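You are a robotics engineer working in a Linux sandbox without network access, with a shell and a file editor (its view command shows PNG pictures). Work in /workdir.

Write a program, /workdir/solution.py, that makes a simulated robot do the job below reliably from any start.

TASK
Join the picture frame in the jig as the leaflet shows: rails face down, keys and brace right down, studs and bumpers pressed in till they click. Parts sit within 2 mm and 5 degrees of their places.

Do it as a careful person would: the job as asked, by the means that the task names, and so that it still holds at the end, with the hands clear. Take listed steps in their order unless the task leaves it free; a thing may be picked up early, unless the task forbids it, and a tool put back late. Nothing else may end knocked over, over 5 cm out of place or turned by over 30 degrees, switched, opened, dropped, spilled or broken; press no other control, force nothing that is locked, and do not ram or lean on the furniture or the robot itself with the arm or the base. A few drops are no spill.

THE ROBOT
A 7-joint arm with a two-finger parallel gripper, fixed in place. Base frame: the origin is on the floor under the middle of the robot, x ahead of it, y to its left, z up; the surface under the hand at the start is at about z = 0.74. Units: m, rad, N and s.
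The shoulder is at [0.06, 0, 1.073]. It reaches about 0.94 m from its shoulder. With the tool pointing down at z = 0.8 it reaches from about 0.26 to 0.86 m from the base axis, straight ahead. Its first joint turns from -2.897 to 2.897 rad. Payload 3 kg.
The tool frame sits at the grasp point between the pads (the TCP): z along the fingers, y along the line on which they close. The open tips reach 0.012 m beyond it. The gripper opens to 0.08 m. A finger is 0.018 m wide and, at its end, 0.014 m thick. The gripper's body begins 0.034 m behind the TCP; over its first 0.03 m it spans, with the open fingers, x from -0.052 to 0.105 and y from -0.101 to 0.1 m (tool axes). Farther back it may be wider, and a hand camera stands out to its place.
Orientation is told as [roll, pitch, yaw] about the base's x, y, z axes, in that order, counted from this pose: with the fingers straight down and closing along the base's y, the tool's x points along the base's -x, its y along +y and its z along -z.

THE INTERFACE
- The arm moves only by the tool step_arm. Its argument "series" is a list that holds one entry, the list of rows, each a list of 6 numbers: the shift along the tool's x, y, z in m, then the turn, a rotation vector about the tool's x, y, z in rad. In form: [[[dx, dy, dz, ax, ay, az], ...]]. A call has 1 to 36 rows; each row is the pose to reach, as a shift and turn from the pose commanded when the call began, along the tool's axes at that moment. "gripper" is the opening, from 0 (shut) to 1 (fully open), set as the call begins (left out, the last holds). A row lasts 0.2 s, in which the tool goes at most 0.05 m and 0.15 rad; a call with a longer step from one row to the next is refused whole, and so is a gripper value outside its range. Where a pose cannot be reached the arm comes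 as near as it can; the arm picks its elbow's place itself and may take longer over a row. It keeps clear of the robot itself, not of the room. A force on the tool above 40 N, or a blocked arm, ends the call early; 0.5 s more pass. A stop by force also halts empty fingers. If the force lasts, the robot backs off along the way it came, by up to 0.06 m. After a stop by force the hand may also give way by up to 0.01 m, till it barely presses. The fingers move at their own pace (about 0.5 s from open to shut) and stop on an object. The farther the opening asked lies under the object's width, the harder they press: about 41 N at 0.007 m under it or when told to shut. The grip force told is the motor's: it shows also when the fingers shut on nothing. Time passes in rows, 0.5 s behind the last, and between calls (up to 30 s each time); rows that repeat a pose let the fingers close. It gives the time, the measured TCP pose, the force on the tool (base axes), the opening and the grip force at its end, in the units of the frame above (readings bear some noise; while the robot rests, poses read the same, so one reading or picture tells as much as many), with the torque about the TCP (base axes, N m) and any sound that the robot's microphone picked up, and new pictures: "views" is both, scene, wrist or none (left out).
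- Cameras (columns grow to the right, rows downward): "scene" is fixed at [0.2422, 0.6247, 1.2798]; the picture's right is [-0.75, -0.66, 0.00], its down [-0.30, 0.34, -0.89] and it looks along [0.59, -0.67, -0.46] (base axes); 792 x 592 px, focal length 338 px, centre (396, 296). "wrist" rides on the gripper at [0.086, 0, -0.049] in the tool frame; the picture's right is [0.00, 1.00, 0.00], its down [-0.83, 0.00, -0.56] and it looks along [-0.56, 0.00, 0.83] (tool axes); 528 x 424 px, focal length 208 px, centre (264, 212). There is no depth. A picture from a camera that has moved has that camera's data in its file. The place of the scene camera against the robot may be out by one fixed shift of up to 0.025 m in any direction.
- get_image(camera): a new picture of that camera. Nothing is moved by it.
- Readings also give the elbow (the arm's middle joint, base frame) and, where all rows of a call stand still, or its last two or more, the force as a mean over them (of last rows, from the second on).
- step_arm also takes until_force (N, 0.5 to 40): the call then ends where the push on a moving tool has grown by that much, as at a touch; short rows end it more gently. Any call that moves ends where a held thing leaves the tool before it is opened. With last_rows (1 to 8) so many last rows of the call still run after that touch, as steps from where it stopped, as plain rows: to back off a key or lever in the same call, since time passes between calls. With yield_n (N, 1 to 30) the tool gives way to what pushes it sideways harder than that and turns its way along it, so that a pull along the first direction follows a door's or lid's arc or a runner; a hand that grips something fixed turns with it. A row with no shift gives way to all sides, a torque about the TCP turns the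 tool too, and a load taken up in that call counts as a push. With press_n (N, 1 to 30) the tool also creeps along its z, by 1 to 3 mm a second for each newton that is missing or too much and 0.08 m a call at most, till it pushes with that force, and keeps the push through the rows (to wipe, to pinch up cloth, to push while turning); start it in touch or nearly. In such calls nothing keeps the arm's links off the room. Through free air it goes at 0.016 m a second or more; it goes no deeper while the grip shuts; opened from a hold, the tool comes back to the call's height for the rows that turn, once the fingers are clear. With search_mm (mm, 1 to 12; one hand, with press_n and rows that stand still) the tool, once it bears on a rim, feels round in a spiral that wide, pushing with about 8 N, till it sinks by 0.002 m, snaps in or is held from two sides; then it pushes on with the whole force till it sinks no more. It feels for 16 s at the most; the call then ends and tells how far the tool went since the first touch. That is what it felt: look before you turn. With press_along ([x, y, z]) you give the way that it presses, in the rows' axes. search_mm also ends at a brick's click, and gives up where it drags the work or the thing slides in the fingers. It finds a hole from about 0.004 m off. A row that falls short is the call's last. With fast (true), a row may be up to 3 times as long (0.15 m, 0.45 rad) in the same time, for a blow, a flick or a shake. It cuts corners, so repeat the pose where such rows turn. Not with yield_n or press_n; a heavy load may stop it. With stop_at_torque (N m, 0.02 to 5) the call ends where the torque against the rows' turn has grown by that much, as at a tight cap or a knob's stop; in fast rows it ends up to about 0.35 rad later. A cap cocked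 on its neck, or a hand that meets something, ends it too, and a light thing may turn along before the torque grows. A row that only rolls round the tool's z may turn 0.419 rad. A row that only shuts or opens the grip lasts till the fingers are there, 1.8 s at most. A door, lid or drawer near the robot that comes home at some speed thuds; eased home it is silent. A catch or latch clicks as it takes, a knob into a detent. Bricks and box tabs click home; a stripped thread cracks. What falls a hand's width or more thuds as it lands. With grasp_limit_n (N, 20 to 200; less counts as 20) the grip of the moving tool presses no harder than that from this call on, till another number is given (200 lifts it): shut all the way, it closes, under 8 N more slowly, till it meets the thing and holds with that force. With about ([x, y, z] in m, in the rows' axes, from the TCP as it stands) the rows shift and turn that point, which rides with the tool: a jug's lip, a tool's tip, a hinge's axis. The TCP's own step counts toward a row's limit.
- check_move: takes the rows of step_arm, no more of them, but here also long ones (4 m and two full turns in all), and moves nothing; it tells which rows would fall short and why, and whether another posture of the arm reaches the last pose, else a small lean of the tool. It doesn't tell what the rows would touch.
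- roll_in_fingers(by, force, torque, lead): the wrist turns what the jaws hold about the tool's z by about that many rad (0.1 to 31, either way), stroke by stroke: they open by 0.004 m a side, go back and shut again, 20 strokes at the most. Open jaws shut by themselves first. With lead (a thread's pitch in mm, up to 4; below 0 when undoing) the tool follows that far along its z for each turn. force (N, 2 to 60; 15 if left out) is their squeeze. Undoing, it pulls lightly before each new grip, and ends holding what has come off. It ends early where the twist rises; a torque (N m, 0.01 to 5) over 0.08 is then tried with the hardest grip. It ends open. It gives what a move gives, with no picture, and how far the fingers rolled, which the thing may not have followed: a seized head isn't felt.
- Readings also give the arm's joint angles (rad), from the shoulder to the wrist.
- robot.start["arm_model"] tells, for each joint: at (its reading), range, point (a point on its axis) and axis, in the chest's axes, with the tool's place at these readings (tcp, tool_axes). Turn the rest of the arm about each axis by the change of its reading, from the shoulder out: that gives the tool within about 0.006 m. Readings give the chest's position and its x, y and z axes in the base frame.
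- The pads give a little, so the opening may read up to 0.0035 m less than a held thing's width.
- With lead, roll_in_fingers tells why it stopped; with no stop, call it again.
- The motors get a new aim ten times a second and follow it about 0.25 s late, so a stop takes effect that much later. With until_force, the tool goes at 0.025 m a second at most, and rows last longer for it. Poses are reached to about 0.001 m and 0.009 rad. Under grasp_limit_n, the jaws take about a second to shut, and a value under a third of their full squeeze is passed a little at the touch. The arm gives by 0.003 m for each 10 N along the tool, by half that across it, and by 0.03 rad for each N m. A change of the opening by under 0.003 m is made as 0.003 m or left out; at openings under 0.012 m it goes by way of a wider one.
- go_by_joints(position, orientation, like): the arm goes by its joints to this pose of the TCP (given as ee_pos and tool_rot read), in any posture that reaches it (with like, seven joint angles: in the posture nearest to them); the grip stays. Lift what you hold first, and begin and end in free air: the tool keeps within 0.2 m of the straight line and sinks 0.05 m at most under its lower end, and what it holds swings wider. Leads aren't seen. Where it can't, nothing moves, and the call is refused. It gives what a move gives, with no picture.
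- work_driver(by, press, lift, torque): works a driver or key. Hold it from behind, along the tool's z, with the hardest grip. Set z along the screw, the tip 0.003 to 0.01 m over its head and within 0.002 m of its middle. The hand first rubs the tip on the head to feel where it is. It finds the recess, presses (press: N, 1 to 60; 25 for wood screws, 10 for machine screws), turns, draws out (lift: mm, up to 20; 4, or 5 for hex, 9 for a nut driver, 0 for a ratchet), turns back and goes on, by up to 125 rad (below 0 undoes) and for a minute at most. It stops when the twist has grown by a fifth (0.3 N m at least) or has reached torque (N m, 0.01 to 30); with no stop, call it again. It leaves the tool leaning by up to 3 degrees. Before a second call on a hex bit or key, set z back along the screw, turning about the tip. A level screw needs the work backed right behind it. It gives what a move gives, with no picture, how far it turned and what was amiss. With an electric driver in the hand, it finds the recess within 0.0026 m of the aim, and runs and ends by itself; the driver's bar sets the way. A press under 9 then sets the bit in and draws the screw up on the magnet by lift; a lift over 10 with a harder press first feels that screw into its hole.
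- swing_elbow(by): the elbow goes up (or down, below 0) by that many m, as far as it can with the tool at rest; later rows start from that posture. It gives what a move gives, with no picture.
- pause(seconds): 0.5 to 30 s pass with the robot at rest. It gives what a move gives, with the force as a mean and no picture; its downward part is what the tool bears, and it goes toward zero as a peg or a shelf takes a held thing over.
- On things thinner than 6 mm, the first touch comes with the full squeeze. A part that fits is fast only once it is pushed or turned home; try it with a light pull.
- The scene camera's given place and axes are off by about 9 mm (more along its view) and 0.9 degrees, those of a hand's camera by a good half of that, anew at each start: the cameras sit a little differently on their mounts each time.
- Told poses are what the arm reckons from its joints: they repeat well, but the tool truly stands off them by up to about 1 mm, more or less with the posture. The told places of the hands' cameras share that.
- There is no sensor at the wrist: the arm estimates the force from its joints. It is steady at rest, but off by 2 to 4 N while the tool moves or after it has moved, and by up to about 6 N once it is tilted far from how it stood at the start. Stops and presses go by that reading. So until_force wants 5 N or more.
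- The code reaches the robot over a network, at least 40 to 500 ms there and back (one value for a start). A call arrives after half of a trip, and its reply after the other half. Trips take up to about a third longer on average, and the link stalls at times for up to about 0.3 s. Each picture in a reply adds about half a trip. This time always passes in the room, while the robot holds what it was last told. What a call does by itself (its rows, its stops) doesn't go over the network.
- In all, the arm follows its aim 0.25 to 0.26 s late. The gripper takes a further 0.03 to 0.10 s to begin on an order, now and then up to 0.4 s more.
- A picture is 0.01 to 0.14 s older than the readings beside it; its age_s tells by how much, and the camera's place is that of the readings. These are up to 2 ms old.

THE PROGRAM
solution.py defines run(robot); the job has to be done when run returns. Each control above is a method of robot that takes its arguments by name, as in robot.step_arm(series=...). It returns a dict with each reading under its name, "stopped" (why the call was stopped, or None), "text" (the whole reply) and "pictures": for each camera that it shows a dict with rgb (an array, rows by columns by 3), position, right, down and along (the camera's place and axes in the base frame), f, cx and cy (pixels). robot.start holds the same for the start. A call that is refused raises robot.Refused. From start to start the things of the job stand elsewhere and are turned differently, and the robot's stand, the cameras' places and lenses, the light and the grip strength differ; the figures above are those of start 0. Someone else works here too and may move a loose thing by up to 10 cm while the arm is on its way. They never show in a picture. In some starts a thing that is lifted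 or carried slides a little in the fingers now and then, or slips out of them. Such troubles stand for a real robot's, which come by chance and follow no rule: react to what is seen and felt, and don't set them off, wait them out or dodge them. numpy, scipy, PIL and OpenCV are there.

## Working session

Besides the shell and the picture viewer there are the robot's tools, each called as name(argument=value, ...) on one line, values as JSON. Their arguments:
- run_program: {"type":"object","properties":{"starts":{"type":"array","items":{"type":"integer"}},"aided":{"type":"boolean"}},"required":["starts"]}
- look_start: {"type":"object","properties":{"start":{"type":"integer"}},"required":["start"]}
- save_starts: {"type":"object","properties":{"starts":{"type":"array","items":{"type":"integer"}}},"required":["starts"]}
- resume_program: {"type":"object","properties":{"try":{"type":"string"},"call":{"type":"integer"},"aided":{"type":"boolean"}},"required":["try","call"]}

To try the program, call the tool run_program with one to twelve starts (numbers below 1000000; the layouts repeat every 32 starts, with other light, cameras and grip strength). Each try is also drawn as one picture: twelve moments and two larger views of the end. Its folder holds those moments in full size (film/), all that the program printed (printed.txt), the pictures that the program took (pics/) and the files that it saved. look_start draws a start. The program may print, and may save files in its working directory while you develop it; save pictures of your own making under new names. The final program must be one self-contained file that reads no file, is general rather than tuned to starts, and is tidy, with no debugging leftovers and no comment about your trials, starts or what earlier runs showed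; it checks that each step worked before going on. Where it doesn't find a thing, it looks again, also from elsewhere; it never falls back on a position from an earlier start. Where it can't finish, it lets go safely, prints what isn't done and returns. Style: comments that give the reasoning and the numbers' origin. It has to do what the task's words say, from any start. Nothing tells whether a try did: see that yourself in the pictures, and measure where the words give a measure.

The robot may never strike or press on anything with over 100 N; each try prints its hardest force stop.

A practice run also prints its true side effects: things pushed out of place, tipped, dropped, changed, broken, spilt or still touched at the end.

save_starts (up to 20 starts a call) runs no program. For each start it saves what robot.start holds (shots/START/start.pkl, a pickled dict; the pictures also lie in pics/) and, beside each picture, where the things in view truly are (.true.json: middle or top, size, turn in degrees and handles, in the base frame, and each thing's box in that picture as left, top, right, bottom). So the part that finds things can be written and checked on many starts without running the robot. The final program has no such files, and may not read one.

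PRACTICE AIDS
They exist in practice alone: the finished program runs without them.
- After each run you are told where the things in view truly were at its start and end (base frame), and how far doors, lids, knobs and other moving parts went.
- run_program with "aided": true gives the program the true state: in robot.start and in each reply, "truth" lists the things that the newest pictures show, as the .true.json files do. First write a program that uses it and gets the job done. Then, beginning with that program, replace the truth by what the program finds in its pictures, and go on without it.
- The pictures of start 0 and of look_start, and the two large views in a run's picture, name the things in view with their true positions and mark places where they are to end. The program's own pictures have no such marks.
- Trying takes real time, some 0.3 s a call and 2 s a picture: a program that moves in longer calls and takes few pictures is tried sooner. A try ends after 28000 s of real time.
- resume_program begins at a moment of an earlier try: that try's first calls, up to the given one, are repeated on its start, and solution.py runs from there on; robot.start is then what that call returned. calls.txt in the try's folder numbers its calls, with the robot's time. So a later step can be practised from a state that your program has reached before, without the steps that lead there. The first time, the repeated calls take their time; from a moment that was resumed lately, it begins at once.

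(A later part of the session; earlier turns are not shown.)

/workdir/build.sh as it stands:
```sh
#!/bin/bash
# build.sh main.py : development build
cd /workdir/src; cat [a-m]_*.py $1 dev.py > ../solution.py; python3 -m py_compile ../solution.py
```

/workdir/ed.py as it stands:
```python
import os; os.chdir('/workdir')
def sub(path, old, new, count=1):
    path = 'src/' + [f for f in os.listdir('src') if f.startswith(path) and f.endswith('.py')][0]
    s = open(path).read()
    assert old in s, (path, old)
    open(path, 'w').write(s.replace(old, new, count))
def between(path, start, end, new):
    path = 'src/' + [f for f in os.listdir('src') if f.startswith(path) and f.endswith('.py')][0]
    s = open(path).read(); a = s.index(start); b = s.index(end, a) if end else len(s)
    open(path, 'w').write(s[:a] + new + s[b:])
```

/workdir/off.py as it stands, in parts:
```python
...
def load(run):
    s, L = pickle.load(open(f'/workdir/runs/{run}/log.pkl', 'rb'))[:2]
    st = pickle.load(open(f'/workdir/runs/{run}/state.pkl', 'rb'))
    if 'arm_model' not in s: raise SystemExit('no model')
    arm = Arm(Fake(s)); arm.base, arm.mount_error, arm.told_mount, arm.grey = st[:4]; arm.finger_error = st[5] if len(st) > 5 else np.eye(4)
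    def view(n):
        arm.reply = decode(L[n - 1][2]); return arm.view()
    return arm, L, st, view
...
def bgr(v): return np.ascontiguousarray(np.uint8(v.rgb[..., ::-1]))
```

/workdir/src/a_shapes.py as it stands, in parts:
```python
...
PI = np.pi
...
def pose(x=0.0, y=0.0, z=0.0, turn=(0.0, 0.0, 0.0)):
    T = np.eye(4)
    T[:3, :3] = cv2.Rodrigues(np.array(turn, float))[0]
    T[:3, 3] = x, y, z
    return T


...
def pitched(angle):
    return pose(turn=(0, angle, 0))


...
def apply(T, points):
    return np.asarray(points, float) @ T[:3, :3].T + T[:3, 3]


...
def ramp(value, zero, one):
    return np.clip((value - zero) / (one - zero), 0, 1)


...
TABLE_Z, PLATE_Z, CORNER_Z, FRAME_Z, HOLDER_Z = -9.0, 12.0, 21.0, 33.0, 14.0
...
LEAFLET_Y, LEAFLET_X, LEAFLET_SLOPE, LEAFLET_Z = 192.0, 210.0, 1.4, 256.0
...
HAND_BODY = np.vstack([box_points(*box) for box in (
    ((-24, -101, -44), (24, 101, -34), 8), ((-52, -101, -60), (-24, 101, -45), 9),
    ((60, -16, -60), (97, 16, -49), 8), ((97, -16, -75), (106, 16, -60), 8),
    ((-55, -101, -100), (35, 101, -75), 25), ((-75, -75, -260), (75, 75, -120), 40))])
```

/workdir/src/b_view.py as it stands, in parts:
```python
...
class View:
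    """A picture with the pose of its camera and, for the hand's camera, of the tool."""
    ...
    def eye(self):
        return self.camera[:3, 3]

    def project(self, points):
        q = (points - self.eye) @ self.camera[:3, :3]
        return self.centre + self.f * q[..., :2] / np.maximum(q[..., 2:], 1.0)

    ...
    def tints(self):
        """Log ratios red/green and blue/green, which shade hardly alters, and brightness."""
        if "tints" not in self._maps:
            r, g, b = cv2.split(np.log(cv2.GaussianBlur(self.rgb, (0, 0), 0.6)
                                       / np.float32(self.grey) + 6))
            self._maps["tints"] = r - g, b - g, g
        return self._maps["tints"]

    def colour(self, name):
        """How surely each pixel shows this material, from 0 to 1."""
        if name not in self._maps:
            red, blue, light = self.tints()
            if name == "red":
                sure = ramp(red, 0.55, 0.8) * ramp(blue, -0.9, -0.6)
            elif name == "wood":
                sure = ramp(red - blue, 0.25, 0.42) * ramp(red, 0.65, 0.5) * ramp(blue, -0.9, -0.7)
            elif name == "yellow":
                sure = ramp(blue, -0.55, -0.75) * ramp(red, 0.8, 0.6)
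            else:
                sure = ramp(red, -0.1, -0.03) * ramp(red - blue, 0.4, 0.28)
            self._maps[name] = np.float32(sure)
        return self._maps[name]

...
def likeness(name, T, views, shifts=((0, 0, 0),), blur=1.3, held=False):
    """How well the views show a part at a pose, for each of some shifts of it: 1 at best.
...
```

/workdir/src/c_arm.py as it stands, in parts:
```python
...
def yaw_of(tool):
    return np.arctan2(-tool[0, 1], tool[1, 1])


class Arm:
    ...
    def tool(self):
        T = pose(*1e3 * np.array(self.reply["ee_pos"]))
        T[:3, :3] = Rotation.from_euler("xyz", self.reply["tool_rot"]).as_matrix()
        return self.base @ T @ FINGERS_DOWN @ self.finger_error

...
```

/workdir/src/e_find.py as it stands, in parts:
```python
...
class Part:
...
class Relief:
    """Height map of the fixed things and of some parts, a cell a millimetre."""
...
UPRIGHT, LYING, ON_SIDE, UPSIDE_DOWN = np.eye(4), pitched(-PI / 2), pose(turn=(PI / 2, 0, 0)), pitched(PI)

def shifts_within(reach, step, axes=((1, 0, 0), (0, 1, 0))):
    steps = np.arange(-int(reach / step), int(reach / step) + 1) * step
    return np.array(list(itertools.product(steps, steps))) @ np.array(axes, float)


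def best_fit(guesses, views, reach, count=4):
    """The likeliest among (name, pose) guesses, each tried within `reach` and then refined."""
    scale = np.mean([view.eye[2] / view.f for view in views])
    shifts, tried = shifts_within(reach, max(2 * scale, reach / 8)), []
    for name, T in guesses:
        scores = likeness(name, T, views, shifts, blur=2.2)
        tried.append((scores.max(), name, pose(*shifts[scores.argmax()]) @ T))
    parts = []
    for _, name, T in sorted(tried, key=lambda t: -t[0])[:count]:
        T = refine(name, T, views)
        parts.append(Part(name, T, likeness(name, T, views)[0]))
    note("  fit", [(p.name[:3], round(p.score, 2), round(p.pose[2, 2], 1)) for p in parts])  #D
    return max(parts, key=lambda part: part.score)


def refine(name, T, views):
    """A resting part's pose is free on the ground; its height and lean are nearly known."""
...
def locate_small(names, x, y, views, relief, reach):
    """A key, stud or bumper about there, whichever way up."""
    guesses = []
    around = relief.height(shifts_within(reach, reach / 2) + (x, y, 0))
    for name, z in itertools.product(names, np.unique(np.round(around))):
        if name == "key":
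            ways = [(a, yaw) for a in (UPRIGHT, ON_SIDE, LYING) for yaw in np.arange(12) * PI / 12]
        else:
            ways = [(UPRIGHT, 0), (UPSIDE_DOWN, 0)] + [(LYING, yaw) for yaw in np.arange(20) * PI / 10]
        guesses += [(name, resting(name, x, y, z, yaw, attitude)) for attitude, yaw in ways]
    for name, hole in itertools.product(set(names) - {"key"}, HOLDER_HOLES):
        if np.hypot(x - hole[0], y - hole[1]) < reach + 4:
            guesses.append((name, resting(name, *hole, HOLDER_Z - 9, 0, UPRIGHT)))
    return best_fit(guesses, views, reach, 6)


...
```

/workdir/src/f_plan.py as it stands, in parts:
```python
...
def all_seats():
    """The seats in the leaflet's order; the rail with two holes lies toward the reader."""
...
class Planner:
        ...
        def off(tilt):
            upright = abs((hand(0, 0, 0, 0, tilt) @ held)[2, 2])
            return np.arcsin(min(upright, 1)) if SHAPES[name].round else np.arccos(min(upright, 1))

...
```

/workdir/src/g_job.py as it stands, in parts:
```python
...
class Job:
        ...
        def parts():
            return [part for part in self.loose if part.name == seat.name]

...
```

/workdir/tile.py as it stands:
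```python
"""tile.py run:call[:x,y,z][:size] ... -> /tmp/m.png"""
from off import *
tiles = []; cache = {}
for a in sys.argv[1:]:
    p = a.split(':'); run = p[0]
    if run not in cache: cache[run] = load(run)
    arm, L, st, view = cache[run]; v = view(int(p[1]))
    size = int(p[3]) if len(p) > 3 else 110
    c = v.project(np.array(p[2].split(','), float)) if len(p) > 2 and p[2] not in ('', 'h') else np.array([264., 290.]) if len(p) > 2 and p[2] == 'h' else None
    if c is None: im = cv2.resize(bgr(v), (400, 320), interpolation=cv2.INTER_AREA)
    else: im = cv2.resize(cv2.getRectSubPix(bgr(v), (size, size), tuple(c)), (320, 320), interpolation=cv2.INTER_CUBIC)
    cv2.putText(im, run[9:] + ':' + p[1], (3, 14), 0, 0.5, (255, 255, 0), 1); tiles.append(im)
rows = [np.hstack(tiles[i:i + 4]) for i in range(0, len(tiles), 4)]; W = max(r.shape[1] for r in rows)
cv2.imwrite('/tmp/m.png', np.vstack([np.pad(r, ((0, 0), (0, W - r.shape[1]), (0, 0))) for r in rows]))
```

```bash
cd /workdir; ls runs/013_start0 runs/013_start0/film; python3 summ.py 013; cat t_close.py | head -40
```

```text
runs/013_start0:
calls.txt
ck.pkl
film
film.png
log.pkl
notes.txt
pics
printed.txt
solution.py
state.pkl

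runs/013_start0/film:
00_0s.png
01_24s.png
02_70s.png
03_96s.png
04_143s.png
05_180s.png
06_248s.png
07_308s.png
08_428s.png
09_530s.png
10_692s.png
11_731s.png
013_start0 f[ 0.08 -0.66 -0.38] 
   #23 bottom MISSED 0.74>0.76 x-0.1 z0.4 t-0 true x0.7 z1.8 0/0
   r0 
   #34 !the plain rail is not where it was
   #45 plain MISSED 0.74>0.83 x-0.0 z0.4 t-0 true x0.4 z1.7 0/0
   r0 r-0 
   #78 short UPD 0.60>0.77 x0.4 z0.3 t0 true x1.0 z1.1 0/0
   r0 
   #95 key UPD 0.49>0.72 x-0.0 z-0.7 t1 true x0.3 z0.1 0/0
   #95 !held so, the key can't be brought to its place
   lay 
   #107 !held so, the key can't be brought to its place
   lay ke1 
   #137 key UPD 0.60>0.86 x-0.0 z-0.7 t1 true x0.4 z0.0 0/0
   #137 !held so, the key can't be brought to its place
   lay 
   #149 !held so, the key can't be brought to its place
   lay ke0 ke5 (s-2  0.83 -1.94) 
   #202 key UPD 0.68>0.85 x-0.0 z-0.6 t1 true x0.2 z0.2 0/0
   ke-1 
   #222 brace UPD 0.73>0.90 x0.4 z0.1 t0 true x0.2 z1.7 0/0
   br6 (s-0 -0.13 -0.85) P30F [#239 off 2.8 sc 0.28] 
   #239 !the brace does not sit right
   #250 brace UPD 0.24>0.85 x0.8 z5.8 t-6 true x-0.3 z7.1 6/0
   br0 lay st0 P30T [#295 off 1.9 sc 0.56] lay 
   #315 stud UPD 0.50>0.67 x-0.4 z-0.7 t-0 true x-0.2 z0.4 90/90
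   st3 (s-3 -1.68  1.56) P30T bu0 P30T 
   #359 bumper MISSED 0.35>0.43 x-0.0 z-1.2 t-0 true x-0.5 z-0.9 3/0
   #360 bumper UPD 0.30>0.46 x-0.0 z-1.3 t-0 true x-0.4 z0.1 2/0
   bu0 P30T [#375 off 2.4 sc 0.92] end#376
013_start1 f[ 0.57 -1.16 -0.53] r-0 
   #41 plain MISSED 0.62>0.73 x-0.6 z0.0 t-0 true x-2.7 z1.1 0/0
   r-0 [#50 off 1.9 sc 0.80] 
   #60 short MISSED 0.48>0.51 x-0.3 z0.0 t0 true x2.0 z0.8 0/0
   r0 r14 
   #79 !the short rail caught on its way down
   lay r13 
   #94 !the short rail caught on its way down
   lay r1 
   #123 key UPD 0.33>0.76 x-0.0 z-1.0 t1 true x-1.5 z0.2 0/0
   #123 !held so, the key can't be brought to its place
   lay 
   #135 key MISSED 0.79>0.82 x0.0 z-0.4 t1 true x-1.6 z0.6 0/0
   #136 key UPD 0.46>0.64 x0.0 z-0.5 t0 true x-0.2 z0.9 0/0
   ke0 
   #154 key UPD 0.68>0.90 x0.0 z-0.7 t1 true x-1.5 z0.8 0/0
   #154 !held so, the key can't be brought to its place
   lay 
   #166 key UPD 0.59>0.91 x-0.0 z-0.7 t1 true x-1.5 z0.3 0/0
   #166 !held so, the key can't be brought to its place
   lay 
   #178 key UPD 0.62>0.84 x-0.0 z-0.8 t1 true x-0.7 z0.3 1/0
   #179 key MISSED 0.74>0.77 x-0.0 z-0.1 t-2 true x-2.2 z1.2 1/1
   ke6 (s-1 0.55 0.39) 
   #198 key UPD 0.64>0.86 x-0.0 z-0.7 t1 true x19.4 z13.1 0/0
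   #198 !held so, the key can't be brought to its place
   lay 
   #210 key UPD 0.54>0.91 x0.0 z-0.9 t1 true x-1.1 z-0.0 0/0
   #210 !held so, the key can't be brought to its place
   lay 
   #222 !held so, the key can't be brought to its place
   lay ke0 [#248 off 1.3 sc 0.51] 
   #249 !the key is not where it was
   #258 key UPD 0.65>0.81 x0.0 z-0.7 t1 true x-1.0 z-0.3 2/0
   #258 !held so, the key can't be brought to its place
   lay 
   #270 key UPD 0.61>0.87 x-0.0 z-0.8 t1 true x-0.7 z-0.4 0/0
   #270 !held so, the key can't be brought to its place
   lay 
   #283 key MISSED 0.67>0.67 x-0.0 z-0.4 t0 true x-1.5 z1.0 0/0
   ke6 (s-1 1.07 0.29) [#297 off 0.8 sc 0.24] 
   #297 !the key does not sit right
   #300 !the key is not where it was
   #303 !there is no room or reach for taking the key
   #303 !there is no room or reach for taking the key
   #303 !there is no room or reach for taking the key
   #303 !there is no room or reach for taking the key
   #303 !there is no room or reach for taking the key
   #303 !there is no room or reach for taking the key
   #303 !there is no room or reach for taking the key
   end#304
013_start2 f[-0.46 -0.8 0.35] r1 [#32 off 1.7 sc 0.78] 
   #34 !the plain rail is not where it was
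   r0 r0 r0 ke-0 
   #116 !held so, the key can't be brought to its place
   lay ke0 ke0 ke-0 
   #190 brace UPD 0.52>0.82 x0.0 z-0.1 t-0 true x0.0 z0.5 1/0
   br0 lay 
   #223 stud UPD 0.29>0.52 x0.5 z0.8 t0 true x-0.5 z0.2 90/90
   st-1 P30T 
   #244 stud MISSED 0.65>0.63 x0.0 z-0.2 t0 true x1.8 z-0.9 0/0
   st-0 P30T bu-0 P30T [#280 off 1.8 sc 0.93] bu1 P30T end#303
013_start4 f[-0.16 0.54 -0.93] 
   #23 bottom UPD 0.65>0.81 x0.2 z0.8 t-0 true x0.5 z1.0 0/0
   r-0 
   #39 plain UPD 0.55>0.84 x0.9 z0.4 t0 true x0.8 z0.8 0/0
   r2 
   #56 short UPD 0.56>0.79 x0.6 z0.2 t0 true x1.3 z0.9 0/0
   r-1 
   #73 short UPD 0.51>0.80 x0.7 z0.5 t0 true x1.3 z1.4 0/0
   #74 !the part slipped out of the fingers
   r-0 
   #101 key MISSED 0.57>0.68 x-0.0 z0.5 t2 true x1.4 z1.0 0/0
   #101 !held so, the key can't be brought to its place
   lay 
   #113 key UPD 0.65>0.85 x0.0 z0.4 t2 true x1.5 z0.9 0/0
   ke1 
   #135 key MISSED 0.76>0.77 x-0.0 z0.2 t0 true x1.9 z0.4 0/0
   ke6 (s-1 -0.06 -1.85) ke-0 [#170 off 0.9 sc 0.43] 
   #178 key UPD 0.53>0.70 x0.0 z0.6 t1 true x0.8 z1.5 0/0
   ke5 (s-3  0.2  -2.15) [#190 off 1.0 sc 0.32] 
   #190 !the key does not sit right
   #192 !there is no room or reach for taking the key
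   #192 !there is no room or reach for taking the key
   #192 !there is no room or reach for taking the key
   #192 !there is no room or reach for taking the key
   #192 !there is no room or reach for taking the key
   #192 !there is no room or reach for taking the key
   #192 !there is no room or reach for taking the key
   #192 !there is no room or reach for taking the key
   #192 !there is no room or reach for taking the key
   #192 !there is no room or reach for taking the key
   #192 !there is no room or reach for taking the key
   end#193
013_start5 f[-0.16 -0.74 -0.24] 
   #22 bottom UPD 0.48>0.73 x0.0 z0.4 t0 true x-0.1 z1.5 0/0
   r2 r-0 r-0 r-0 
   #92 key UPD 0.54>0.71 x-0.0 z-0.5 t1 true x0.1 z0.1 0/0
   ke-0 ke0 
   #134 key UPD 0.51>0.69 x0.3 z1.0 t20 true x0.1 z0.2 0/0
   #134 !held so, the key can't be brought to its place
   lay ke0 [#158 off 0.5 sc 0.36] 
   #165 !held so, the key can't be brought to its place
   lay 
   #177 !held so, the key can't be brought to its place
   lay ke-0 [#202 off 0.3 sc 0.24] 
   #202 !the key does not sit right
   #211 !what looked like a key is a stud
   #227 !no key is to be seen
   #243 !no key is to be seen
   #250 !what looked like a key is a stud
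   #266 !no key is to be seen
   #275 !what looked like a key is a stud
   #283 !what looked like a key is a stud
   #298 !no key is to be seen
   #314 !no key is to be seen
   end#315
013_start6 f[-0.44 0.79 -0.62] 
   #32 bottom UPD 0.64>0.81 x-0.8 z0.6 t-0 true x-1.2 z1.8 6/5
   r0 [#42 off 2.6 sc 0.72] 
   #42 !the bottom rail does not sit right
   #53 bottom UPD 0.61>0.80 x0.3 z0.4 t-0 true x1.2 z1.8 0/0
   r-0 
   #70 plain MISSED 0.64>0.77 x-0.1 z0.7 t-0 true x-0.2 z2.2 0/0
   r1 
   #88 short UPD 0.44>0.73 x-1.1 z0.2 t-0 true x-0.7 z1.6 0/0
   r-0 
   #106 short MISSED 0.73>0.87 x0.3 z0.4 t-0 true x1.6 z0.8 0/0
   r-0 ke1 ke0 
   #159 !held so, the key can't be brought to its place
   lay 
   #171 key UPD 0.58>0.84 x0.0 z0.6 t1 true x1.5 z1.3 0/0
   ke0 
   #193 key MISSED 0.64>0.66 x0.0 z0.0 t1 true x1.2 z1.4 1/0
   ke-1 
   #212 brace UPD 0.40>0.77 x-0.3 z-0.6 t-1 true x0.2 z1.4 1/0
   br1 lay 
   #249 stud UPD 0.08>0.53 x-0.7 z-1.2 t-0 true x-1.5 z-0.7 90/90
   st5 (s-3  2.83 -1.7 ) P30T [#268 off 1.8 sc 0.67] lay 
   #281 !the stud is not where it was
   #285 !the stud is not where it was
   st5 (s-3  2.66 -0.93) P30T 
   #318 bumper MISSED 0.50>0.50 x-0.0 z0.0 t0 true x1.6 z0.7 1/0
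   bu0 P30T bu1 P30T [#357 off 1.8 sc 0.94] end#358
013_start13 f[0.05 0.43 0.12] r0 r0 
   #57 short UPD 0.50>0.74 x0.7 z0.6 t0 true x0.8 z1.5 0/0
   r0 r-0 ke0 
   #110 key UPD 0.42>0.66 x-0.0 z-0.6 t1 true x-0.4 z-0.3 0/0
   #110 !held so, the key can't be brought to its place
   lay ke-0 ke0 ke-0 
   #179 brace UPD 0.63>0.86 x0.5 z0.4 t-0 true x-0.5 z0.8 0/0
   br-1 st-0 [#212 off 1.7 sc 0.69] st-0 [#232 off 2.2 sc 0.58] 
   #239 bumper MISSED 0.43>0.36 x0.0 z-0.4 t-0 true x-0.0 z-0.3 4/0
   #240 !the arm fell short
   lay 
   #241 !the arm fell short
   lay 
   #254 bumper MISSED 0.32>0.31 x-0.0 z-0.1 t-0 true x0.6 z-1.0 3/0
   bu1 
   #272 bumper UPD 0.11>0.41 x-0.0 z7.1 t-0 true x3.4 z2.5 55/0
   #273 bumper MISSED 0.41>0.42 x-0.0 z0.2 t-0 true x3.5 z-4.6 55/0
   bu-0 P30F [#286 off 4.7 sc -0.05] 
   #286 !the bumper does not sit right
   #295 bumper MISSED 0.52>0.59 x0.1 z0.2 t0 true x-0.2 z-0.2 93/90
   #295 !held so, the bumper can't be brought to its place
   lay 
   #307 bumper UPD 0.48>0.71 x-0.5 z-0.7 t-0 true x-1.4 z-1.5 93/90
   #307 !held so, the bumper can't be brought to its place
   lay 
   #319 bumper MISSED 0.70>0.74 x-0.2 z-0.3 t-0 true x-1.0 z-0.7 93/90
   #319 !held so, the bumper can't be brought to its place
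   lay 
   #331 bumper MISSED 0.71>0.75 x-0.1 z-0.1 t-0 true x-1.1 z-0.4 93/90
   #332 bumper MISSED 0.41>0.53 x-0.0 z-0.5 t-0 true x-0.6 z-0.2 43/40
   bu1 end#346
013_start15 f[-0.07 0.29 0.33] 
   #22 bottom UPD 0.59>0.82 x0.2 z0.2 t-0 true x0.6 z0.1 0/0
   r-0 r-0 r-0 r-0 ke5 (s-2 -0.31  0.72) ke-0 ke0 ke-0 br0 st0 P30T lay st1 P30T bu-0 P30T bu-0 P30T [#286 off 1.8 sc 0.92] end#287
exec(open('/workdir/off.py').read())
_n=note; fits=[]
note=lambda *a: fits.append(a)
tiles=[]
def overlay(v,name,T,size=72,zoom=2.1):
    sh=SHAPES[name]; c=v.project(apply(T,sh.middle))
    im=cv2.getRectSubPix(bgr(v),(size,size),tuple(c)); im=cv2.resize(im,None,fx=zoom,fy=zoom,interpolation=cv2.INTER_CUBIC)
    for p in (v.project(apply(T,sh.points[v.visible_edges(sh,T,False)]))-c+size/2)*zoom-0.5: 
        if 0<=p[0]<len(im)-1 and 0<=p[1]<len(im)-1: im[int(p[1]+.5),int(p[0]+.5)]=(255,0,255)
    return im
for run in RUNS:
    arm,L,st,view=load(run); tr=truth(arm,L)
    K=[n for tag,n in st[4] if tag!='survey']; rel=Relief([])
    for a,b in zip(K[::2],K[1::2]):
        vs=[view(a),view(b)]
        aim=vs[1].eye[:2]+(0,86)
        name,c,yaw,tilt=min(tr,key=lambda t:np.hypot(*(t[1][:2]-aim)))
        names=('bumper',) if 'bump' in name else ('key','stud')
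        t=time.time(); p=locate_small(names,c[0]+3,c[1]-2,vs,rel,7)
        print(run[9:],name,'T',tilt,'->',p.name,'%.2f T%d'%(p.score,np.degrees(np.arccos(p.pose[2,2].clip(-1,1)))),np.round(p.middle-c,1),'%.1fs'%(time.time()-t),[(a,float(b),float(c)) for a,b,c in fits[-1][1]][:4])
        if 'key' not in name: tiles+= [overlay(v,p.name,p.pose) for v in vs]
while len(tiles)%10: tiles.append(tiles[0]*0)
cv2.imwrite('/tmp/m.png',np.vstack([np.hstack(tiles[i:i+10]) for i in range(0,len(tiles),10)]))
```

View /workdir/start0/pics/000_scene.png

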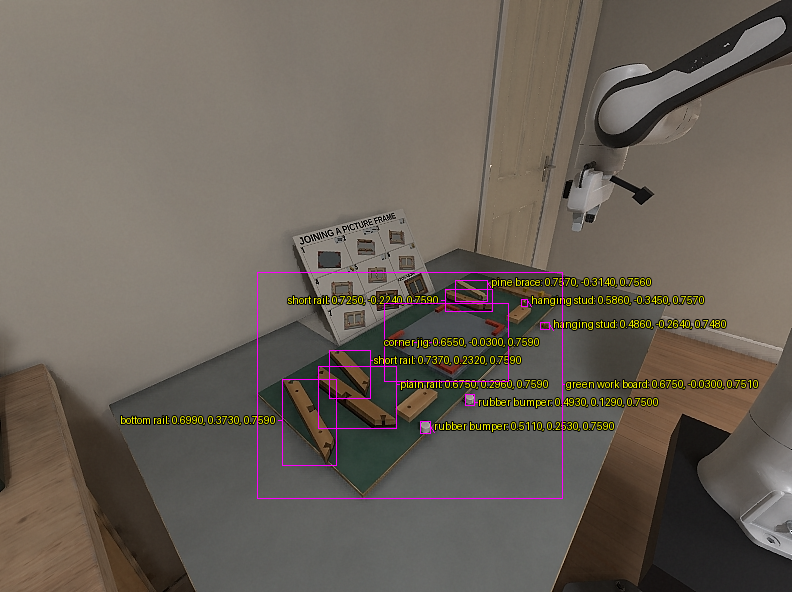

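```bash
cd /workdir; ./build.sh; cat > t_leaf.py <<'E'
from off import *
for run in sorted(glob.glob('runs/'+sys.argv[1]+'*')):
    run=run[5:]
    arm,L,st,view=load(run); last={}
    for n,(fn,k,r) in enumerate(L,1):
        for t in r.get('truth',[]):
            if 'leaflet' in t['name'] or 'jig' in t['name'] or 'board' in t['name'] or 'holder' in t['name'] or 'block' in t['name']:
                c=apply(arm.base,1e3*np.array(t['centre'])); key=t['name']
                if key in last and np.linalg.norm(c-last[key][1])>(2.5 if 'jig' in key else 1.5):
                    print(run,key,last[key][0],n,(c-last[key][1]).round(1))
                    if 'leaflet' in key:
                      for m in range(last[key][0],n+1):
                        arm.reply=L[m-1][2]
                        if 'ee_pos' in arm.reply:
                            P=apply(arm.tool,HAND_BODY); x,y,z=P.T; face=TABLE_Z+(y-LEAFLET_Y)*LEAFLET_SLOPE
                            d=np.hypot(np.maximum(np.abs(x)-LEAFLET_X,0),np.maximum((z-face)/1.72,0)).min()
                            if d<60: print('   ',m,arm.tool[:3,3].round(),round(np.degrees(yaw_of(arm.tool))),'gap',d.round(),np.round(arm.reply['contact_force'],1),arm.reply['stopped'])
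                last[key]=(n,c)
    print(run,{k:v[1].round() for k,v in last.items()})
E
python3 t_leaf.py 013 | cut -c1-220 | head -70
```

```text
013_start0 {'corner jig': array([-0.,  1.,  9.]), 'green work board': array([-0., 20.,  1.]), 'joining leaflet': array([ -1., 290., 123.])}
013_start1 {'corner jig': array([-2.,  1.,  9.]), 'green work board': array([-1., 21.,  1.]), 'joining leaflet': array([ -2., 291., 123.])}
013_start13 {'corner jig': array([ 0.,  0., 10.]), 'green work board': array([ 0., 20.,  2.]), 'joining leaflet': array([-40., 294., 124.])}
013_start15 {'corner jig': array([ 0.,  1., 10.]), 'green work board': array([ 0., 20.,  2.]), 'joining leaflet': array([  1., 290., 124.])}
013_start2 {'corner jig': array([-1.,  1., 10.]), 'green work board': array([-1., 20.,  2.]), 'joining leaflet': array([ -4., 291., 124.])}
013_start4 {'corner jig': array([ 2., -1.,  9.]), 'green work board': array([ 2., 19.,  1.]), 'joining leaflet': array([  3., 289., 123.])}
013_start5 {'corner jig': array([-0.,  0.,  9.]), 'green work board': array([-0., 20.,  1.]), 'joining leaflet': array([  1., 290., 123.])}
013_start6 {'corner jig': array([1., 0., 9.]), 'green work board': array([ 1., 19.,  1.]), 'joining leaflet': array([  2., 289., 122.])}
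```

```bash
cd /workdir; cat > t_tint.py <<'E'
from off import *
import re
seats=all_seats()[4:8]
for run in sorted(glob.glob('runs/013*'))+['runs/012_start14']:
    run=run[5:]
    arm,L,st,view=load(run)
    out=[]
    for l in open(f'runs/{run}/notes.txt'):
        w=l.split()
        if len(w)>2 and (w[1]=='SEATED' and w[2]=='key'):
            v=view(int(w[0][1:])); s=min(seats,key=lambda s:np.hypot(*(s.spot[:2]-v.eye[:2])))
            def t(pts):
                u,vv=np.int32(v.project(apply(s.pose,pts))+.5).T
                return np.array([np.median(m[vv,u]) for m in v.tints()])
            a=t([(x,y,0) for x in (-7,-5,5,7) for y in (-2,0,2)]); b=t([(x,y,0) for x in (-6,-4,4,6) for y in (-8,8)])
            out.append('k%s w%s'%(a.round(2),b.round(2)))
    print(run[9:],arm.grey.round(2),' | '.join(out[:4:2]))
E
python3 t_tint.py
```

```text
0 [1. 1. 1.] k[ 0.29 -1.35  5.07] w[ 0.33 -0.42  4.8 ] | k[ 0.3  -1.37  4.98] w[ 0.36 -0.45  4.67]
1 [0.97 1.   1.  ] k[ 0.28 -1.2   5.21] w[ 0.3  -0.42  4.97] | k[ 0.29 -1.39  5.02] w[ 0.35 -0.45  4.72]
13 [0.95 1.   1.05] k[ 0.3  -1.33  5.27] w[ 0.32 -0.43  5.02] | k[ 0.3  -1.31  5.25] w[ 0.34 -0.43  4.93]
15 [0.93 1.   1.04] k[ 0.29 -1.18  5.03] w[ 0.32 -0.4   4.77] | k[ 0.29 -1.25  5.01] w[ 0.35 -0.42  4.7 ]
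2 [0.92 1.   1.03] k[ 0.3  -1.24  5.13] w[ 0.33 -0.42  4.87] | k[ 0.3  -1.31  5.1 ] w[ 0.35 -0.44  4.79]
4 [0.91 1.   1.04] k[ 0.29 -1.23  5.11] w[ 0.32 -0.43  4.86] | k[ 0.3  -1.39  5.03] w[ 0.35 -0.44  4.71]
5 [0.98 1.   1.01] k[ 0.29 -1.26  5.13] w[ 0.31 -0.43  4.88] | k[ 0.3  -1.45  5.08] w[ 0.36 -0.46  4.77]
6 [0.82 1.   1.09] k[ 0.3  -1.23  5.17] w[ 0.33 -0.4   4.92] | k[ 0.31 -1.27  5.09] w[ 0.36 -0.42  4.77]
14 [0.93 1.   0.97] k[ 0.29 -1.27  5.21] w[ 0.31 -0.43  4.97] | k[ 0.3  -1.35  5.13] w[ 0.34 -0.44  4.84]
```

```bash
cd /workdir; cat > t_leaf2.py <<'E'
from off import *
for run in sys.argv[1:]:
    arm,L,st,view=load(run); s=pickle.load(open(f'runs/{run}/log.pkl','rb'))[0]
    prev={}
    for n,r in enumerate([s]+[l[2] for l in L]):
        for t in r.get('truth',[]):
            if 'leaflet' in t['name'] or 'jig' in t['name']:
                c=(tuple(t['centre']),t['yaw'])
                if c!=prev.get(t['name']): print(run,n,t['name'],c)
                prev[t['name']]=c
    print(list(t.keys()), sorted({t['name'] for l in L for t in l[2].get('truth',[])}))
E
python3 t_leaf2.py 013_start13 013_start2 | cut -c1-330; head -c 1200 runs/013_start13/calls.txt; head -20 runs/013_start13/notes.txt | cut -c1-200
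```

```text
013_start13 0 corner jig ((0.605, 0.02, 0.759), -90.0)
013_start13 1 joining leaflet ((0.899, 0.062, 0.873), -91.0)
['name', 'centre', 'size', 'yaw', 'tilt', 'foot_top_z'] ['bottom rail', 'corner jig', 'dovetail key', 'green work board', 'hanging stud', 'joining leaflet', 'pine brace', 'plain rail', 'rubber bumper', 'short rail']
013_start2 0 corner jig ((0.655, -0.03, 0.759), -90.0)
013_start2 1 joining leaflet ((0.946, -0.026, 0.873), -90.0)
013_start2 278 corner jig ((0.656, -0.03, 0.759), -90.0)
['name', 'centre', 'size', 'yaw', 'tilt', 'foot_top_z'] ['bottom rail', 'corner jig', 'dovetail key', 'green work board', 'hanging stud', 'joining leaflet', 'pine brace', 'plain rail', 'rubber bumper', 'short rail']
1 3.1 s step_arm
2 5.2 s step_arm
3 7.2 s step_arm
4 10.3 s step_arm
5 12.5 s step_arm
6 16.9 s step_arm
7 19.9 s step_arm
8 24.2 s step_arm
9 26.6 s step_arm
10 30.5 s step_arm
11 32.7 s step_arm
12 34.7 s step_arm
13 38.1 s step_arm
14 40.2 s step_arm
15 42.2 s step_arm
16 49.4 s step_arm
17 51.5 s step_arm
18 53.3 s step_arm
19 54.4 s step_arm
20 56.8 s step_arm
21 58.5 s step_arm
22 60.2 s step_arm
23 64.2 s step_arm
24 65.5 s step_arm
25 67.9 s step_arm
26 70.2 s step_arm
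27 71.8 s step_arm
28 73.1 s step_arm
29 76.3 s step_arm
30 79.5 s step_arm
31 81.2 s step_arm
32 82.9 s step_arm
33 86.3 s step_arm
34 88.4 s step_arm
35 90.2 s step_arm
36 91.2 s step_arm
37 93.5 s step_arm
38 95.2 s step_arm
39 97.1 s step_arm
40 101.1 s step_arm
41 102.3 s step_arm
42 104.8 s step_arm
43 107.1 s step_arm
44 108.8 s step_arm
45 110.0 s step_arm
46 113.4 s step_arm
47 116.6 s step_arm
48 118.5 s step_arm
49 120.2 s step_arm
50 126.0 s step_arm
51 127.5 s step_arm
52 129.5 s step_arm
53 131.2 s step_arm
54 132.3 s step_arm
55 134.5 s step_arm
56 136.2 s step_arm
57 137.9 s step_arm
58 143.6 s step_arm
59 145.1 s step_arm
60 146.4 s step_arm
61 148.9 s step_arm
62 151.1 s step_arm
63 152.6 s #1   run 7 [588.15  22.35 989.6 ] -> [588.2  22.6 989.5] [0.10 0.70 -1.30] 80.00 {'gripper': 1.0}  []
#1 jig [0.72 0.67] 0.76
#2   run 4 [  0.6  -3.9 185.6] -> [  0.9  -4.2 185.5] [0.40 0.00 -0.10] 80.00 {}  []
#3   run 6 [ 0.6  36.04 83.07] -> [-0.  36.2 83.1] [1.00 -0.30 -0.60] 80.00 {}  []
#4   run 12 [12.18 -0.44 75.6 ] -> [12.2 -0.1 76.1] [1.00 0.30 0.70] 80.00 {}  []
#5   run 7 [-36.88 -37.55  60.6 ] -> [-36.6 -38.1  60.2] [-0.90 0.60 -0.90] 80.00 {}  []
#6   run 18 [-86.13 -23.    78.69] -> [-86.4 -22.6  78.6] [0.90 1.10 -0.90] 80.00 {}  []
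#7   run 11 [ 84.08 -30.93  60.6 ] -> [ 84.2 -31.6  59.4] [0.60 0.20 0.30] 80.00 {}  []
#8   run 18 [ 37.2  -36.39  60.6 ] -> [ 37.4 -36.5  60.8] [0.10 0.60 -0.80] 80.00 {}  []
#9   run 8 [-7.72 -3.35 70.97] -> [-8.3 -3.  70.9] [0.80 -0.40 -0.10] 80.00 {}  []
#9 calib [-1.73 -0.57 -3.64] [ 0.33 -0.09  0.24] jig [604.69  20.4  749.29] [ -0.11   0.1  -89.79] bias 0.52 found 1.00 609 rms 0.22 grey [135. 142. 149.]
#9 fingers [0.05 0.43 0.12]
#9 checkpoint
#10   run 14 [298.44 112.89 197.49] -> [298.22 113.47 197.24] [1.00 0.60 -0.70] 80.00 {'gripper': 1.0}  []
#11   run 7 [298.44 -77.11 197.49] -> [299.31 -76.34 198.6 ] [0.80 -0.20 -0.90] 80.00 {'gripper': 1.0}  []
#12   run 6 [ 198.44 -187.11  197.49] -> [ 199.   -187.86  197.26] [-0.10 0.00 0.20] 80.00 {'gripper': 1.0}  []
#13   run 13 [-201.56 -187.11  197.49] -> [-202.41 -188.47  198.09] [1.50 0.20 -1.20] 80.00 {'gripper': 1.0}  []
#14   run 7 [-331.56  -67.11  197.49] -> [-331.05  -66.69  196.98] [0.70 -0.80 -0.80] 80.00 {'gripper': 1.0}  []
#15   run 6 [-331.56   92.89  197.49] -> [-331.66   93.31  198.04] [0.20 0.70 -0.60] 80.00 {'gripper': 1.0}  []
#15   fit [('pla', np.float64(0.72), np.float64(1.0)) ('pla', np.float64(0.72), np.float64(1.0)) ('pla', np.float64(0.72), np.float64(1.0)) ('pla', np.float64(0.4), np.float64(1.0))]
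```

```bash
cd /workdir; grep -n -E "^#(27[6-9]|28[0-9]|29[0-3]) " runs/013_start6/notes.txt | grep -v " run " | sed 's/np.float64//g' | cut -c1-260; python3 tile.py 013_start6:281:300,-20,8:70 013_start6:285:300,-20,8:70 013_start6:289:300,-20,8:70 013_start6:290:300,-20,8:70
```

```text
580:#280 hold stud direct [-6.02  0.    5.76] yaw 75.92 tilt 49.85 open 29.60 cost 1.39
582:#281   fit [('key', (0.24), (-0.0)) ('stu', (0.23), (-1.0)) ('key', (0.31), (-0.0)) ('key', (0.16), (0.0)) ('key', (0.21), (1.0)) ('key', (0.28), (1.0))]
583:#281 relocate stud [300.  -20.    7.8] -> key [297.24 -15.98  10.01] -93.87 up -0.000 0.31
584:#281 MISHAP the stud is not where it was
585:#281 checkpoint
589:#284   spot 298.00 -14.00 0.41
590:#284   fit [('stu', (0.2), (-1.0)) ('stu', (0.14), (1.0)) ('stu', (0.11), (0.0)) ('stu', (0.13), (0.0)) ('stu', (0.19), (0.0)) ('stu', (0.19), (-0.0))]
591:#284 found stud [297.76 -15.28  12.24] 180.00 up -1.00 0.20 True
592:#284 hold stud indirect [ 6.75 -0.   15.09] yaw 46.77 tilt -29.79 open 29.58 cost 2.28
594:#285   fit [('key', (0.42), (0.0)) ('key', (0.26), (1.0)) ('key', (0.3), (0.0)) ('key', (0.3), (-0.0)) ('key', (0.26), (-0.0)) ('key', (0.29), (0.0))]
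595:#285 relocate stud [297.76 -15.28  12.24] -> key [299.74 -14.54   9.99] 85.49 up 0.000 0.42
596:#285 MISHAP the stud is not where it was
597:#285 checkpoint
600:#287   spot 298.00 -14.00 0.41
601:#287   fit [('stu', (0.21), (-1.0)) ('stu', (0.23), (1.0)) ('stu', (0.24), (0.0)) ('stu', (0.17), (-0.0)) ('stu', (0.24), (0.0)) ('stu', (0.17), (0.0))]
602:#287 found stud [300.68 -19.42   7.79] -50.25 up 0.00 0.24 True
603:#287 hold stud direct [-6.02  0.    5.77] yaw 74.44 tilt 49.85 open 29.60 cost 1.38
605:#288   fit [('key', (0.22), (-0.0)) ('stu', (0.01), (1.0)) ('key', (0.14), (0.0)) ('key', (0.3), (1.0)) ('stu', (0.56), (-0.0)) ('key', (0.21), (-0.0))]
606:#288 relocate stud [300.68 -19.42   7.79] -> stud [300.84 -19.58   7.78] 129.86 up -0.000 0.56
607:#288 hold stud direct [-6.04  0.    5.78] yaw 74.69 tilt 49.85 open 29.60 cost 1.39
609:#289   fit [('key', (0.24), (-0.0)) ('stu', (0.6), (0.0)) ('stu', (0.61), (-0.0)) ('key', (0.03), (1.0)) ('key', (0.2), (-0.0)) ('stu', (0.07), (1.0))]
610:#289 relocate stud [300.84 -19.58   7.78] -> stud [300.82 -19.68   7.64] 139.35 up -0.000 0.61
611:#289 hold stud direct [-6.14  0.    5.86] yaw 75.67 tilt 49.85 open 29.60 cost 1.39
616:#293 grip 14.60 15.60 26.60 [-0.16  0.21 -0.36 -0.    0.01  0.  ]Traceback (most recent call last):
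  File "/workdir/tile.py", line 7, in <module>
    arm, L, st, view = cache[run]; v = view(int(p[1]))
                                       ~~~~^^^^^^^^^^^
  File "/workdir/off.py", line 15, in view
    arm.reply = decode(L[n - 1][2]); return arm.view()
                                            ~~~~~~~~^^
  File "<string>", line 575, in view
AttributeError: 'Fake' object has no attribute 'get_image'
```

View /tmp/m.png

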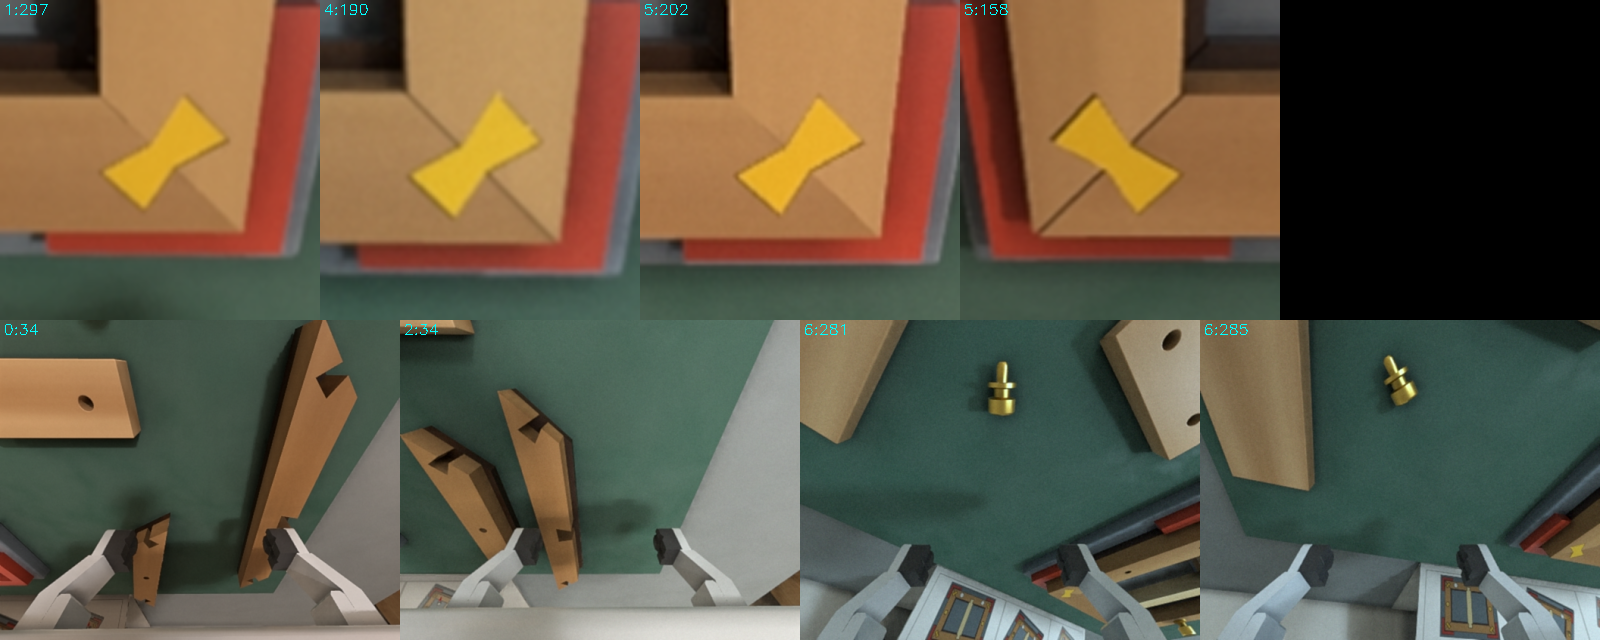

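```bash
cd /workdir; cat > t_small.py <<'E'
"""t_small.py: builds /tmp/small.pkl, the first close looks at small parts with the truth"""
from off import *
import re
out=[]
for d in sorted(glob.glob('runs/01[2-9]*')+glob.glob('runs/0[2-9]*')):
    run=d[5:]
    try: arm,L,st,view=load(run)
    except Exception: continue
    last=0
    for l in open(d+'/notes.txt'):
        w=l.split()
        if len(w)>3 and w[1]=='relocate' and w[2] in('key','stud','bumper'):
            n=int(w[0][1:]); prior=np.array(re.search(r'\[(.*?)\]',l)[1].split(),float)
            first=n!=last+1; last=n
            if not first or n>len(L): continue
            tr=[(t['name'],apply(arm.base,1e3*np.array(t['centre'])),t['tilt']) for t in L[n-1][2].get('truth',[]) if t['name'].split()[-1] in('key','stud','bumper')]
            if not tr: continue
            t=min(tr,key=lambda t:np.linalg.norm(t[1]-prior))
            v=view(n); out.append((run,n,w[2],prior,t,dict(rgb=np.uint8(v.rgb),f=v.f,cx=v.centre[0]+.5,cy=v.centre[1]+.5),v.camera,v.tool,v.opening,v.grey))
pickle.dump(out,open('/tmp/small.pkl','wb')); print(len(out), sum(o[2]=='stud' for o in out))
tiles=[]
for o in out:
    if o[4][0].endswith('stud'):
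        v=View(*o[5:]); c=tuple(v.project(o[4][1]))
        a=cv2.getRectSubPix(bgr(v),(72,72),c); b=cv2.cvtColor(np.uint8(255*cv2.getRectSubPix(v.colour('yellow'),(72,72),c)),cv2.COLOR_GRAY2BGR)
        tiles.append(cv2.resize(np.hstack([a,b]),None,fx=1.8,fy=1.8,interpolation=cv2.INTER_CUBIC))
while len(tiles)%5: tiles.append(tiles[0]*0)
cv2.imwrite('/tmp/m.png',np.vstack([np.hstack(tiles[i:i+5]) for i in range(0,len(tiles),5)]))
E
python3 t_small.py
```

```text
101 22
```

View /tmp/m.png

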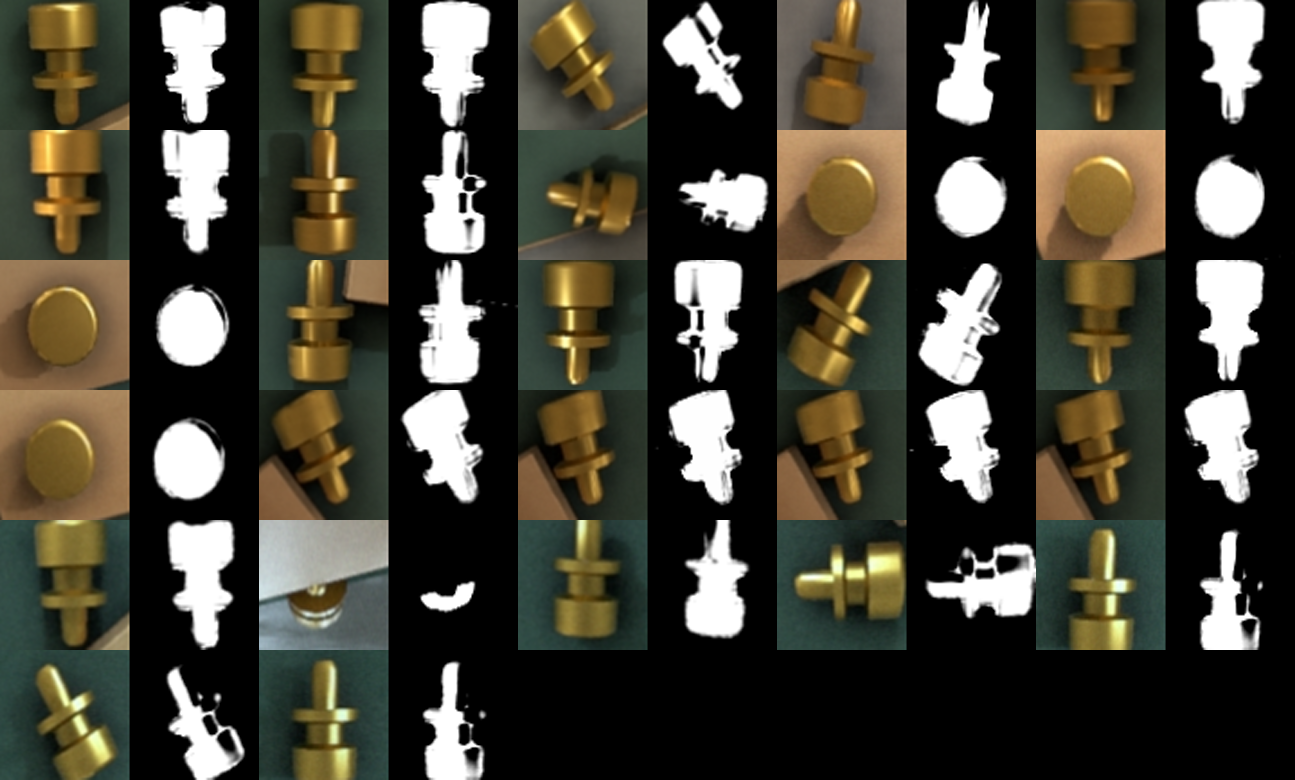

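```bash
cd /workdir; cat > t_small2.py <<'E'
from off import *
from multiprocessing import Pool
note=lambda *a: None
import off; off.note=note
D=pickle.load(open('/tmp/small.pkl','rb'))
def one(o):
    run,n,nm,prior,t=o[:5]; v=View(*o[5:])
    if np.linalg.norm((t[1]-prior)[:2])>9: return None
    t0=time.process_time()
    p=locate_small(('bumper',) if nm=='bumper' else ('key','stud'),prior[0],prior[1],[v],Relief([]),8)
    tilt=np.degrees(np.arccos(p.pose[2,2].clip(-1,1)))
    ok=t[0].endswith(p.name) and np.linalg.norm((p.middle-t[1])[:2])<3 and (abs(tilt-t[2])<15 or p.name=='key' and abs(180-tilt-t[2])<15)
    return run,n,t[0][-6:],t[2],p.name,round(tilt),round(float(p.score),2),(p.middle-t[1]).round(1),ok,time.process_time()-t0
with Pool(8) as P: R=[r for r in P.map(one,D) if r]
for r in R:
    if not r[8] or r[6]<0.45: print(*r[:9])
for nm in ('key','stud','bumper'):
    s=[r[6] for r in R if r[2].endswith(nm) and r[8]]; print(nm,len(s),np.percentile(s,[0,10,50]).round(2))
print('cpu',np.mean([r[9] for r in R]))
E
nproc; python3 t_small2.py
```

```text
2
013_start13 266 bumper 53 bumper 0 0.65 [-0.7  2.3  2.6] False
013_start6 229 g stud 90 stud 90 0.11 [-6.8 -5.6  1. ] False
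013_start6 281 g stud 90 key 90 0.31 [-5.1  5.   3.2] False
013_start6 285 g stud 90 key 90 0.42 [-2.6  6.4  3.2] False
key 56 [0.65 0.72 0.78]
stud 23 [0.55 0.58 0.69]
bumper 16 [0.5  0.7  0.88]
cpu 0.16127795892929295
```

```bash
cd /workdir; cat > t_hist.py <<'E'
from off import *
run,name=sys.argv[1:3]; a,b=(int(x) for x in sys.argv[3:5]) if len(sys.argv)>3 else (0,9999)
arm,L,st,view=load(run); s=pickle.load(open(f'runs/{run}/log.pkl','rb'))[0]
seen=set()
for n,r in enumerate([s]+[l[2] for l in L]):
    for t in r.get('truth',[]):
        if name in t['name']:
            c=(tuple(apply(arm.base,1e3*np.array(t['centre'])).round()),t['yaw'],t.get('tilt'))
            if c not in seen and a<=n<=b: print(n,t['name'],np.array(c[0]),c[1:])
            seen.add(c)
E
python3 t_hist.py 013_start13 bumper | head -12; python3 - <<'E'
import json,glob,collections
C=collections.Counter()
for d in glob.glob('/workdir/shots/*'):
    seen=set()
    for f in glob.glob(d+'/**/*.true.json',recursive=True):
        J=json.load(open(f)); J=J if isinstance(J,list) else J.get('things',J)
        for t in J:
            if isinstance(t,dict) and 'tilt' in t: seen.add((t['name'],tuple(t['centre']),t['tilt']))
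    for n,c,t in seen: C[n,t]+=1
print(sorted(C.items()))
E
```

```text
0 rubber bumper [-175.  -72.   10.] (82.0, 0)
0 rubber bumper [-110. -131.    9.] (106.0, 0)
238 rubber bumper [-110. -131.   10.] (106.0, 6)
239 rubber bumper [-110. -132.   20.] (106.0, 4)
240 rubber bumper [-104.   -0.   59.] (120.0, 8)
241 rubber bumper [-200.  -22.   13.] (133.0, 56)
242 rubber bumper [-200.  -20.   22.] (133.0, 56)
243 rubber bumper [-201.  -21.    9.] (133.0, 56)
244 rubber bumper [-200.  -21.    8.] (133.0, 53)
252 rubber bumper [-175.  -72.   11.] (82.0, 0)
253 rubber bumper [-175.  -72.   22.] (82.0, 0)
254 rubber bumper [-103.   -2.   59.] (22.0, 3)
[(('bottom rail', 0), 30), (('bottom rail', 6), 1), (('bottom rail', 9), 1), (('corner jig', 0), 18), (('dovetail key', 0), 121), (('green work board', 0), 17), (('hanging stud', 0), 4), (('hanging stud', 90), 56), (('hanging stud', 91), 1), (('hanging stud', 180), 2), (('pine brace', 0), 32), (('plain rail', 0), 32), (('rubber bumper', 0), 57), (('rubber bumper', 93), 2), (('rubber bumper', 180), 3), (('short rail', 0), 64)]
```

```bash
cd /workdir; python3 - <<'E'
from ed import *
sub('b_','''                sure = ramp(blue, -0.55, -0.75) * ramp(red, 0.8, 0.6)
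''','''                # Brass also has pale glints and mirrors the green board; wood is redder than both.
                sure = np.maximum(ramp(blue, -0.55, -0.75) * ramp(red, 0.8, 0.6),
                                  ramp(-blue - red, 0.25, 0.4) * ramp(red, -0.2, -0.1) * ramp(blue, -0.3, -0.4))
''')
sub('e_','''    for _, name, T in sorted(tried, key=lambda t: -t[0])[:count]:
        T = refine(name, T, views)
        parts.append(Part(name, T, likeness(name, T, views)[0]))
''','''    for _, name, T in sorted(tried, key=lambda t: -t[0]):
        if sum(part.name == name for part in parts) < count:
            T = refine(name, T, views)
            parts.append(Part(name, T, likeness(name, T, views)[0]))
''')
sub('e_',"[(p.name[:3], round(p.score, 2), round(p.pose[2, 2], 1)) for p in parts]","*['%s %.2f %.1f,' % (p.name[:3], p.score, p.pose[2, 2]) for p in parts]")
sub('e_','''            ways = [(UPRIGHT, 0), (UPSIDE_DOWN, 0)] + [(LYING, yaw) for yaw in np.arange(20) * PI / 10]
''','''            ways = [(UPRIGHT, 0), (UPSIDE_DOWN, 0)] + [(LYING, yaw) for yaw in np.arange(30) * PI / 15]
            ways += [(LEANING, yaw) for yaw in np.arange(20) * PI / 10 if name == "bumper"]
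''')
sub('e_','''

def shifts_within''','''LEANING = pitched(-0.93)        # a bumper may rest on its rim and the tip of its pin


def shifts_within''')
E
./build.sh; sed -i 's/Pool(8)/Pool(2)/' t_small2.py; python3 t_small2.py
```

```text
013_start13 266 bumper 53 bumper 0 0.65 [-0.7  2.3  2.6] False
013_start6 229 g stud 90 stud 90 0.15 [-7.8 -6.2  0.7] False
key 56 [0.62 0.68 0.74]
stud 25 [0.59 0.62 0.69]
bumper 16 [0.5  0.72 0.88]
cpu 0.1993053686767676
```

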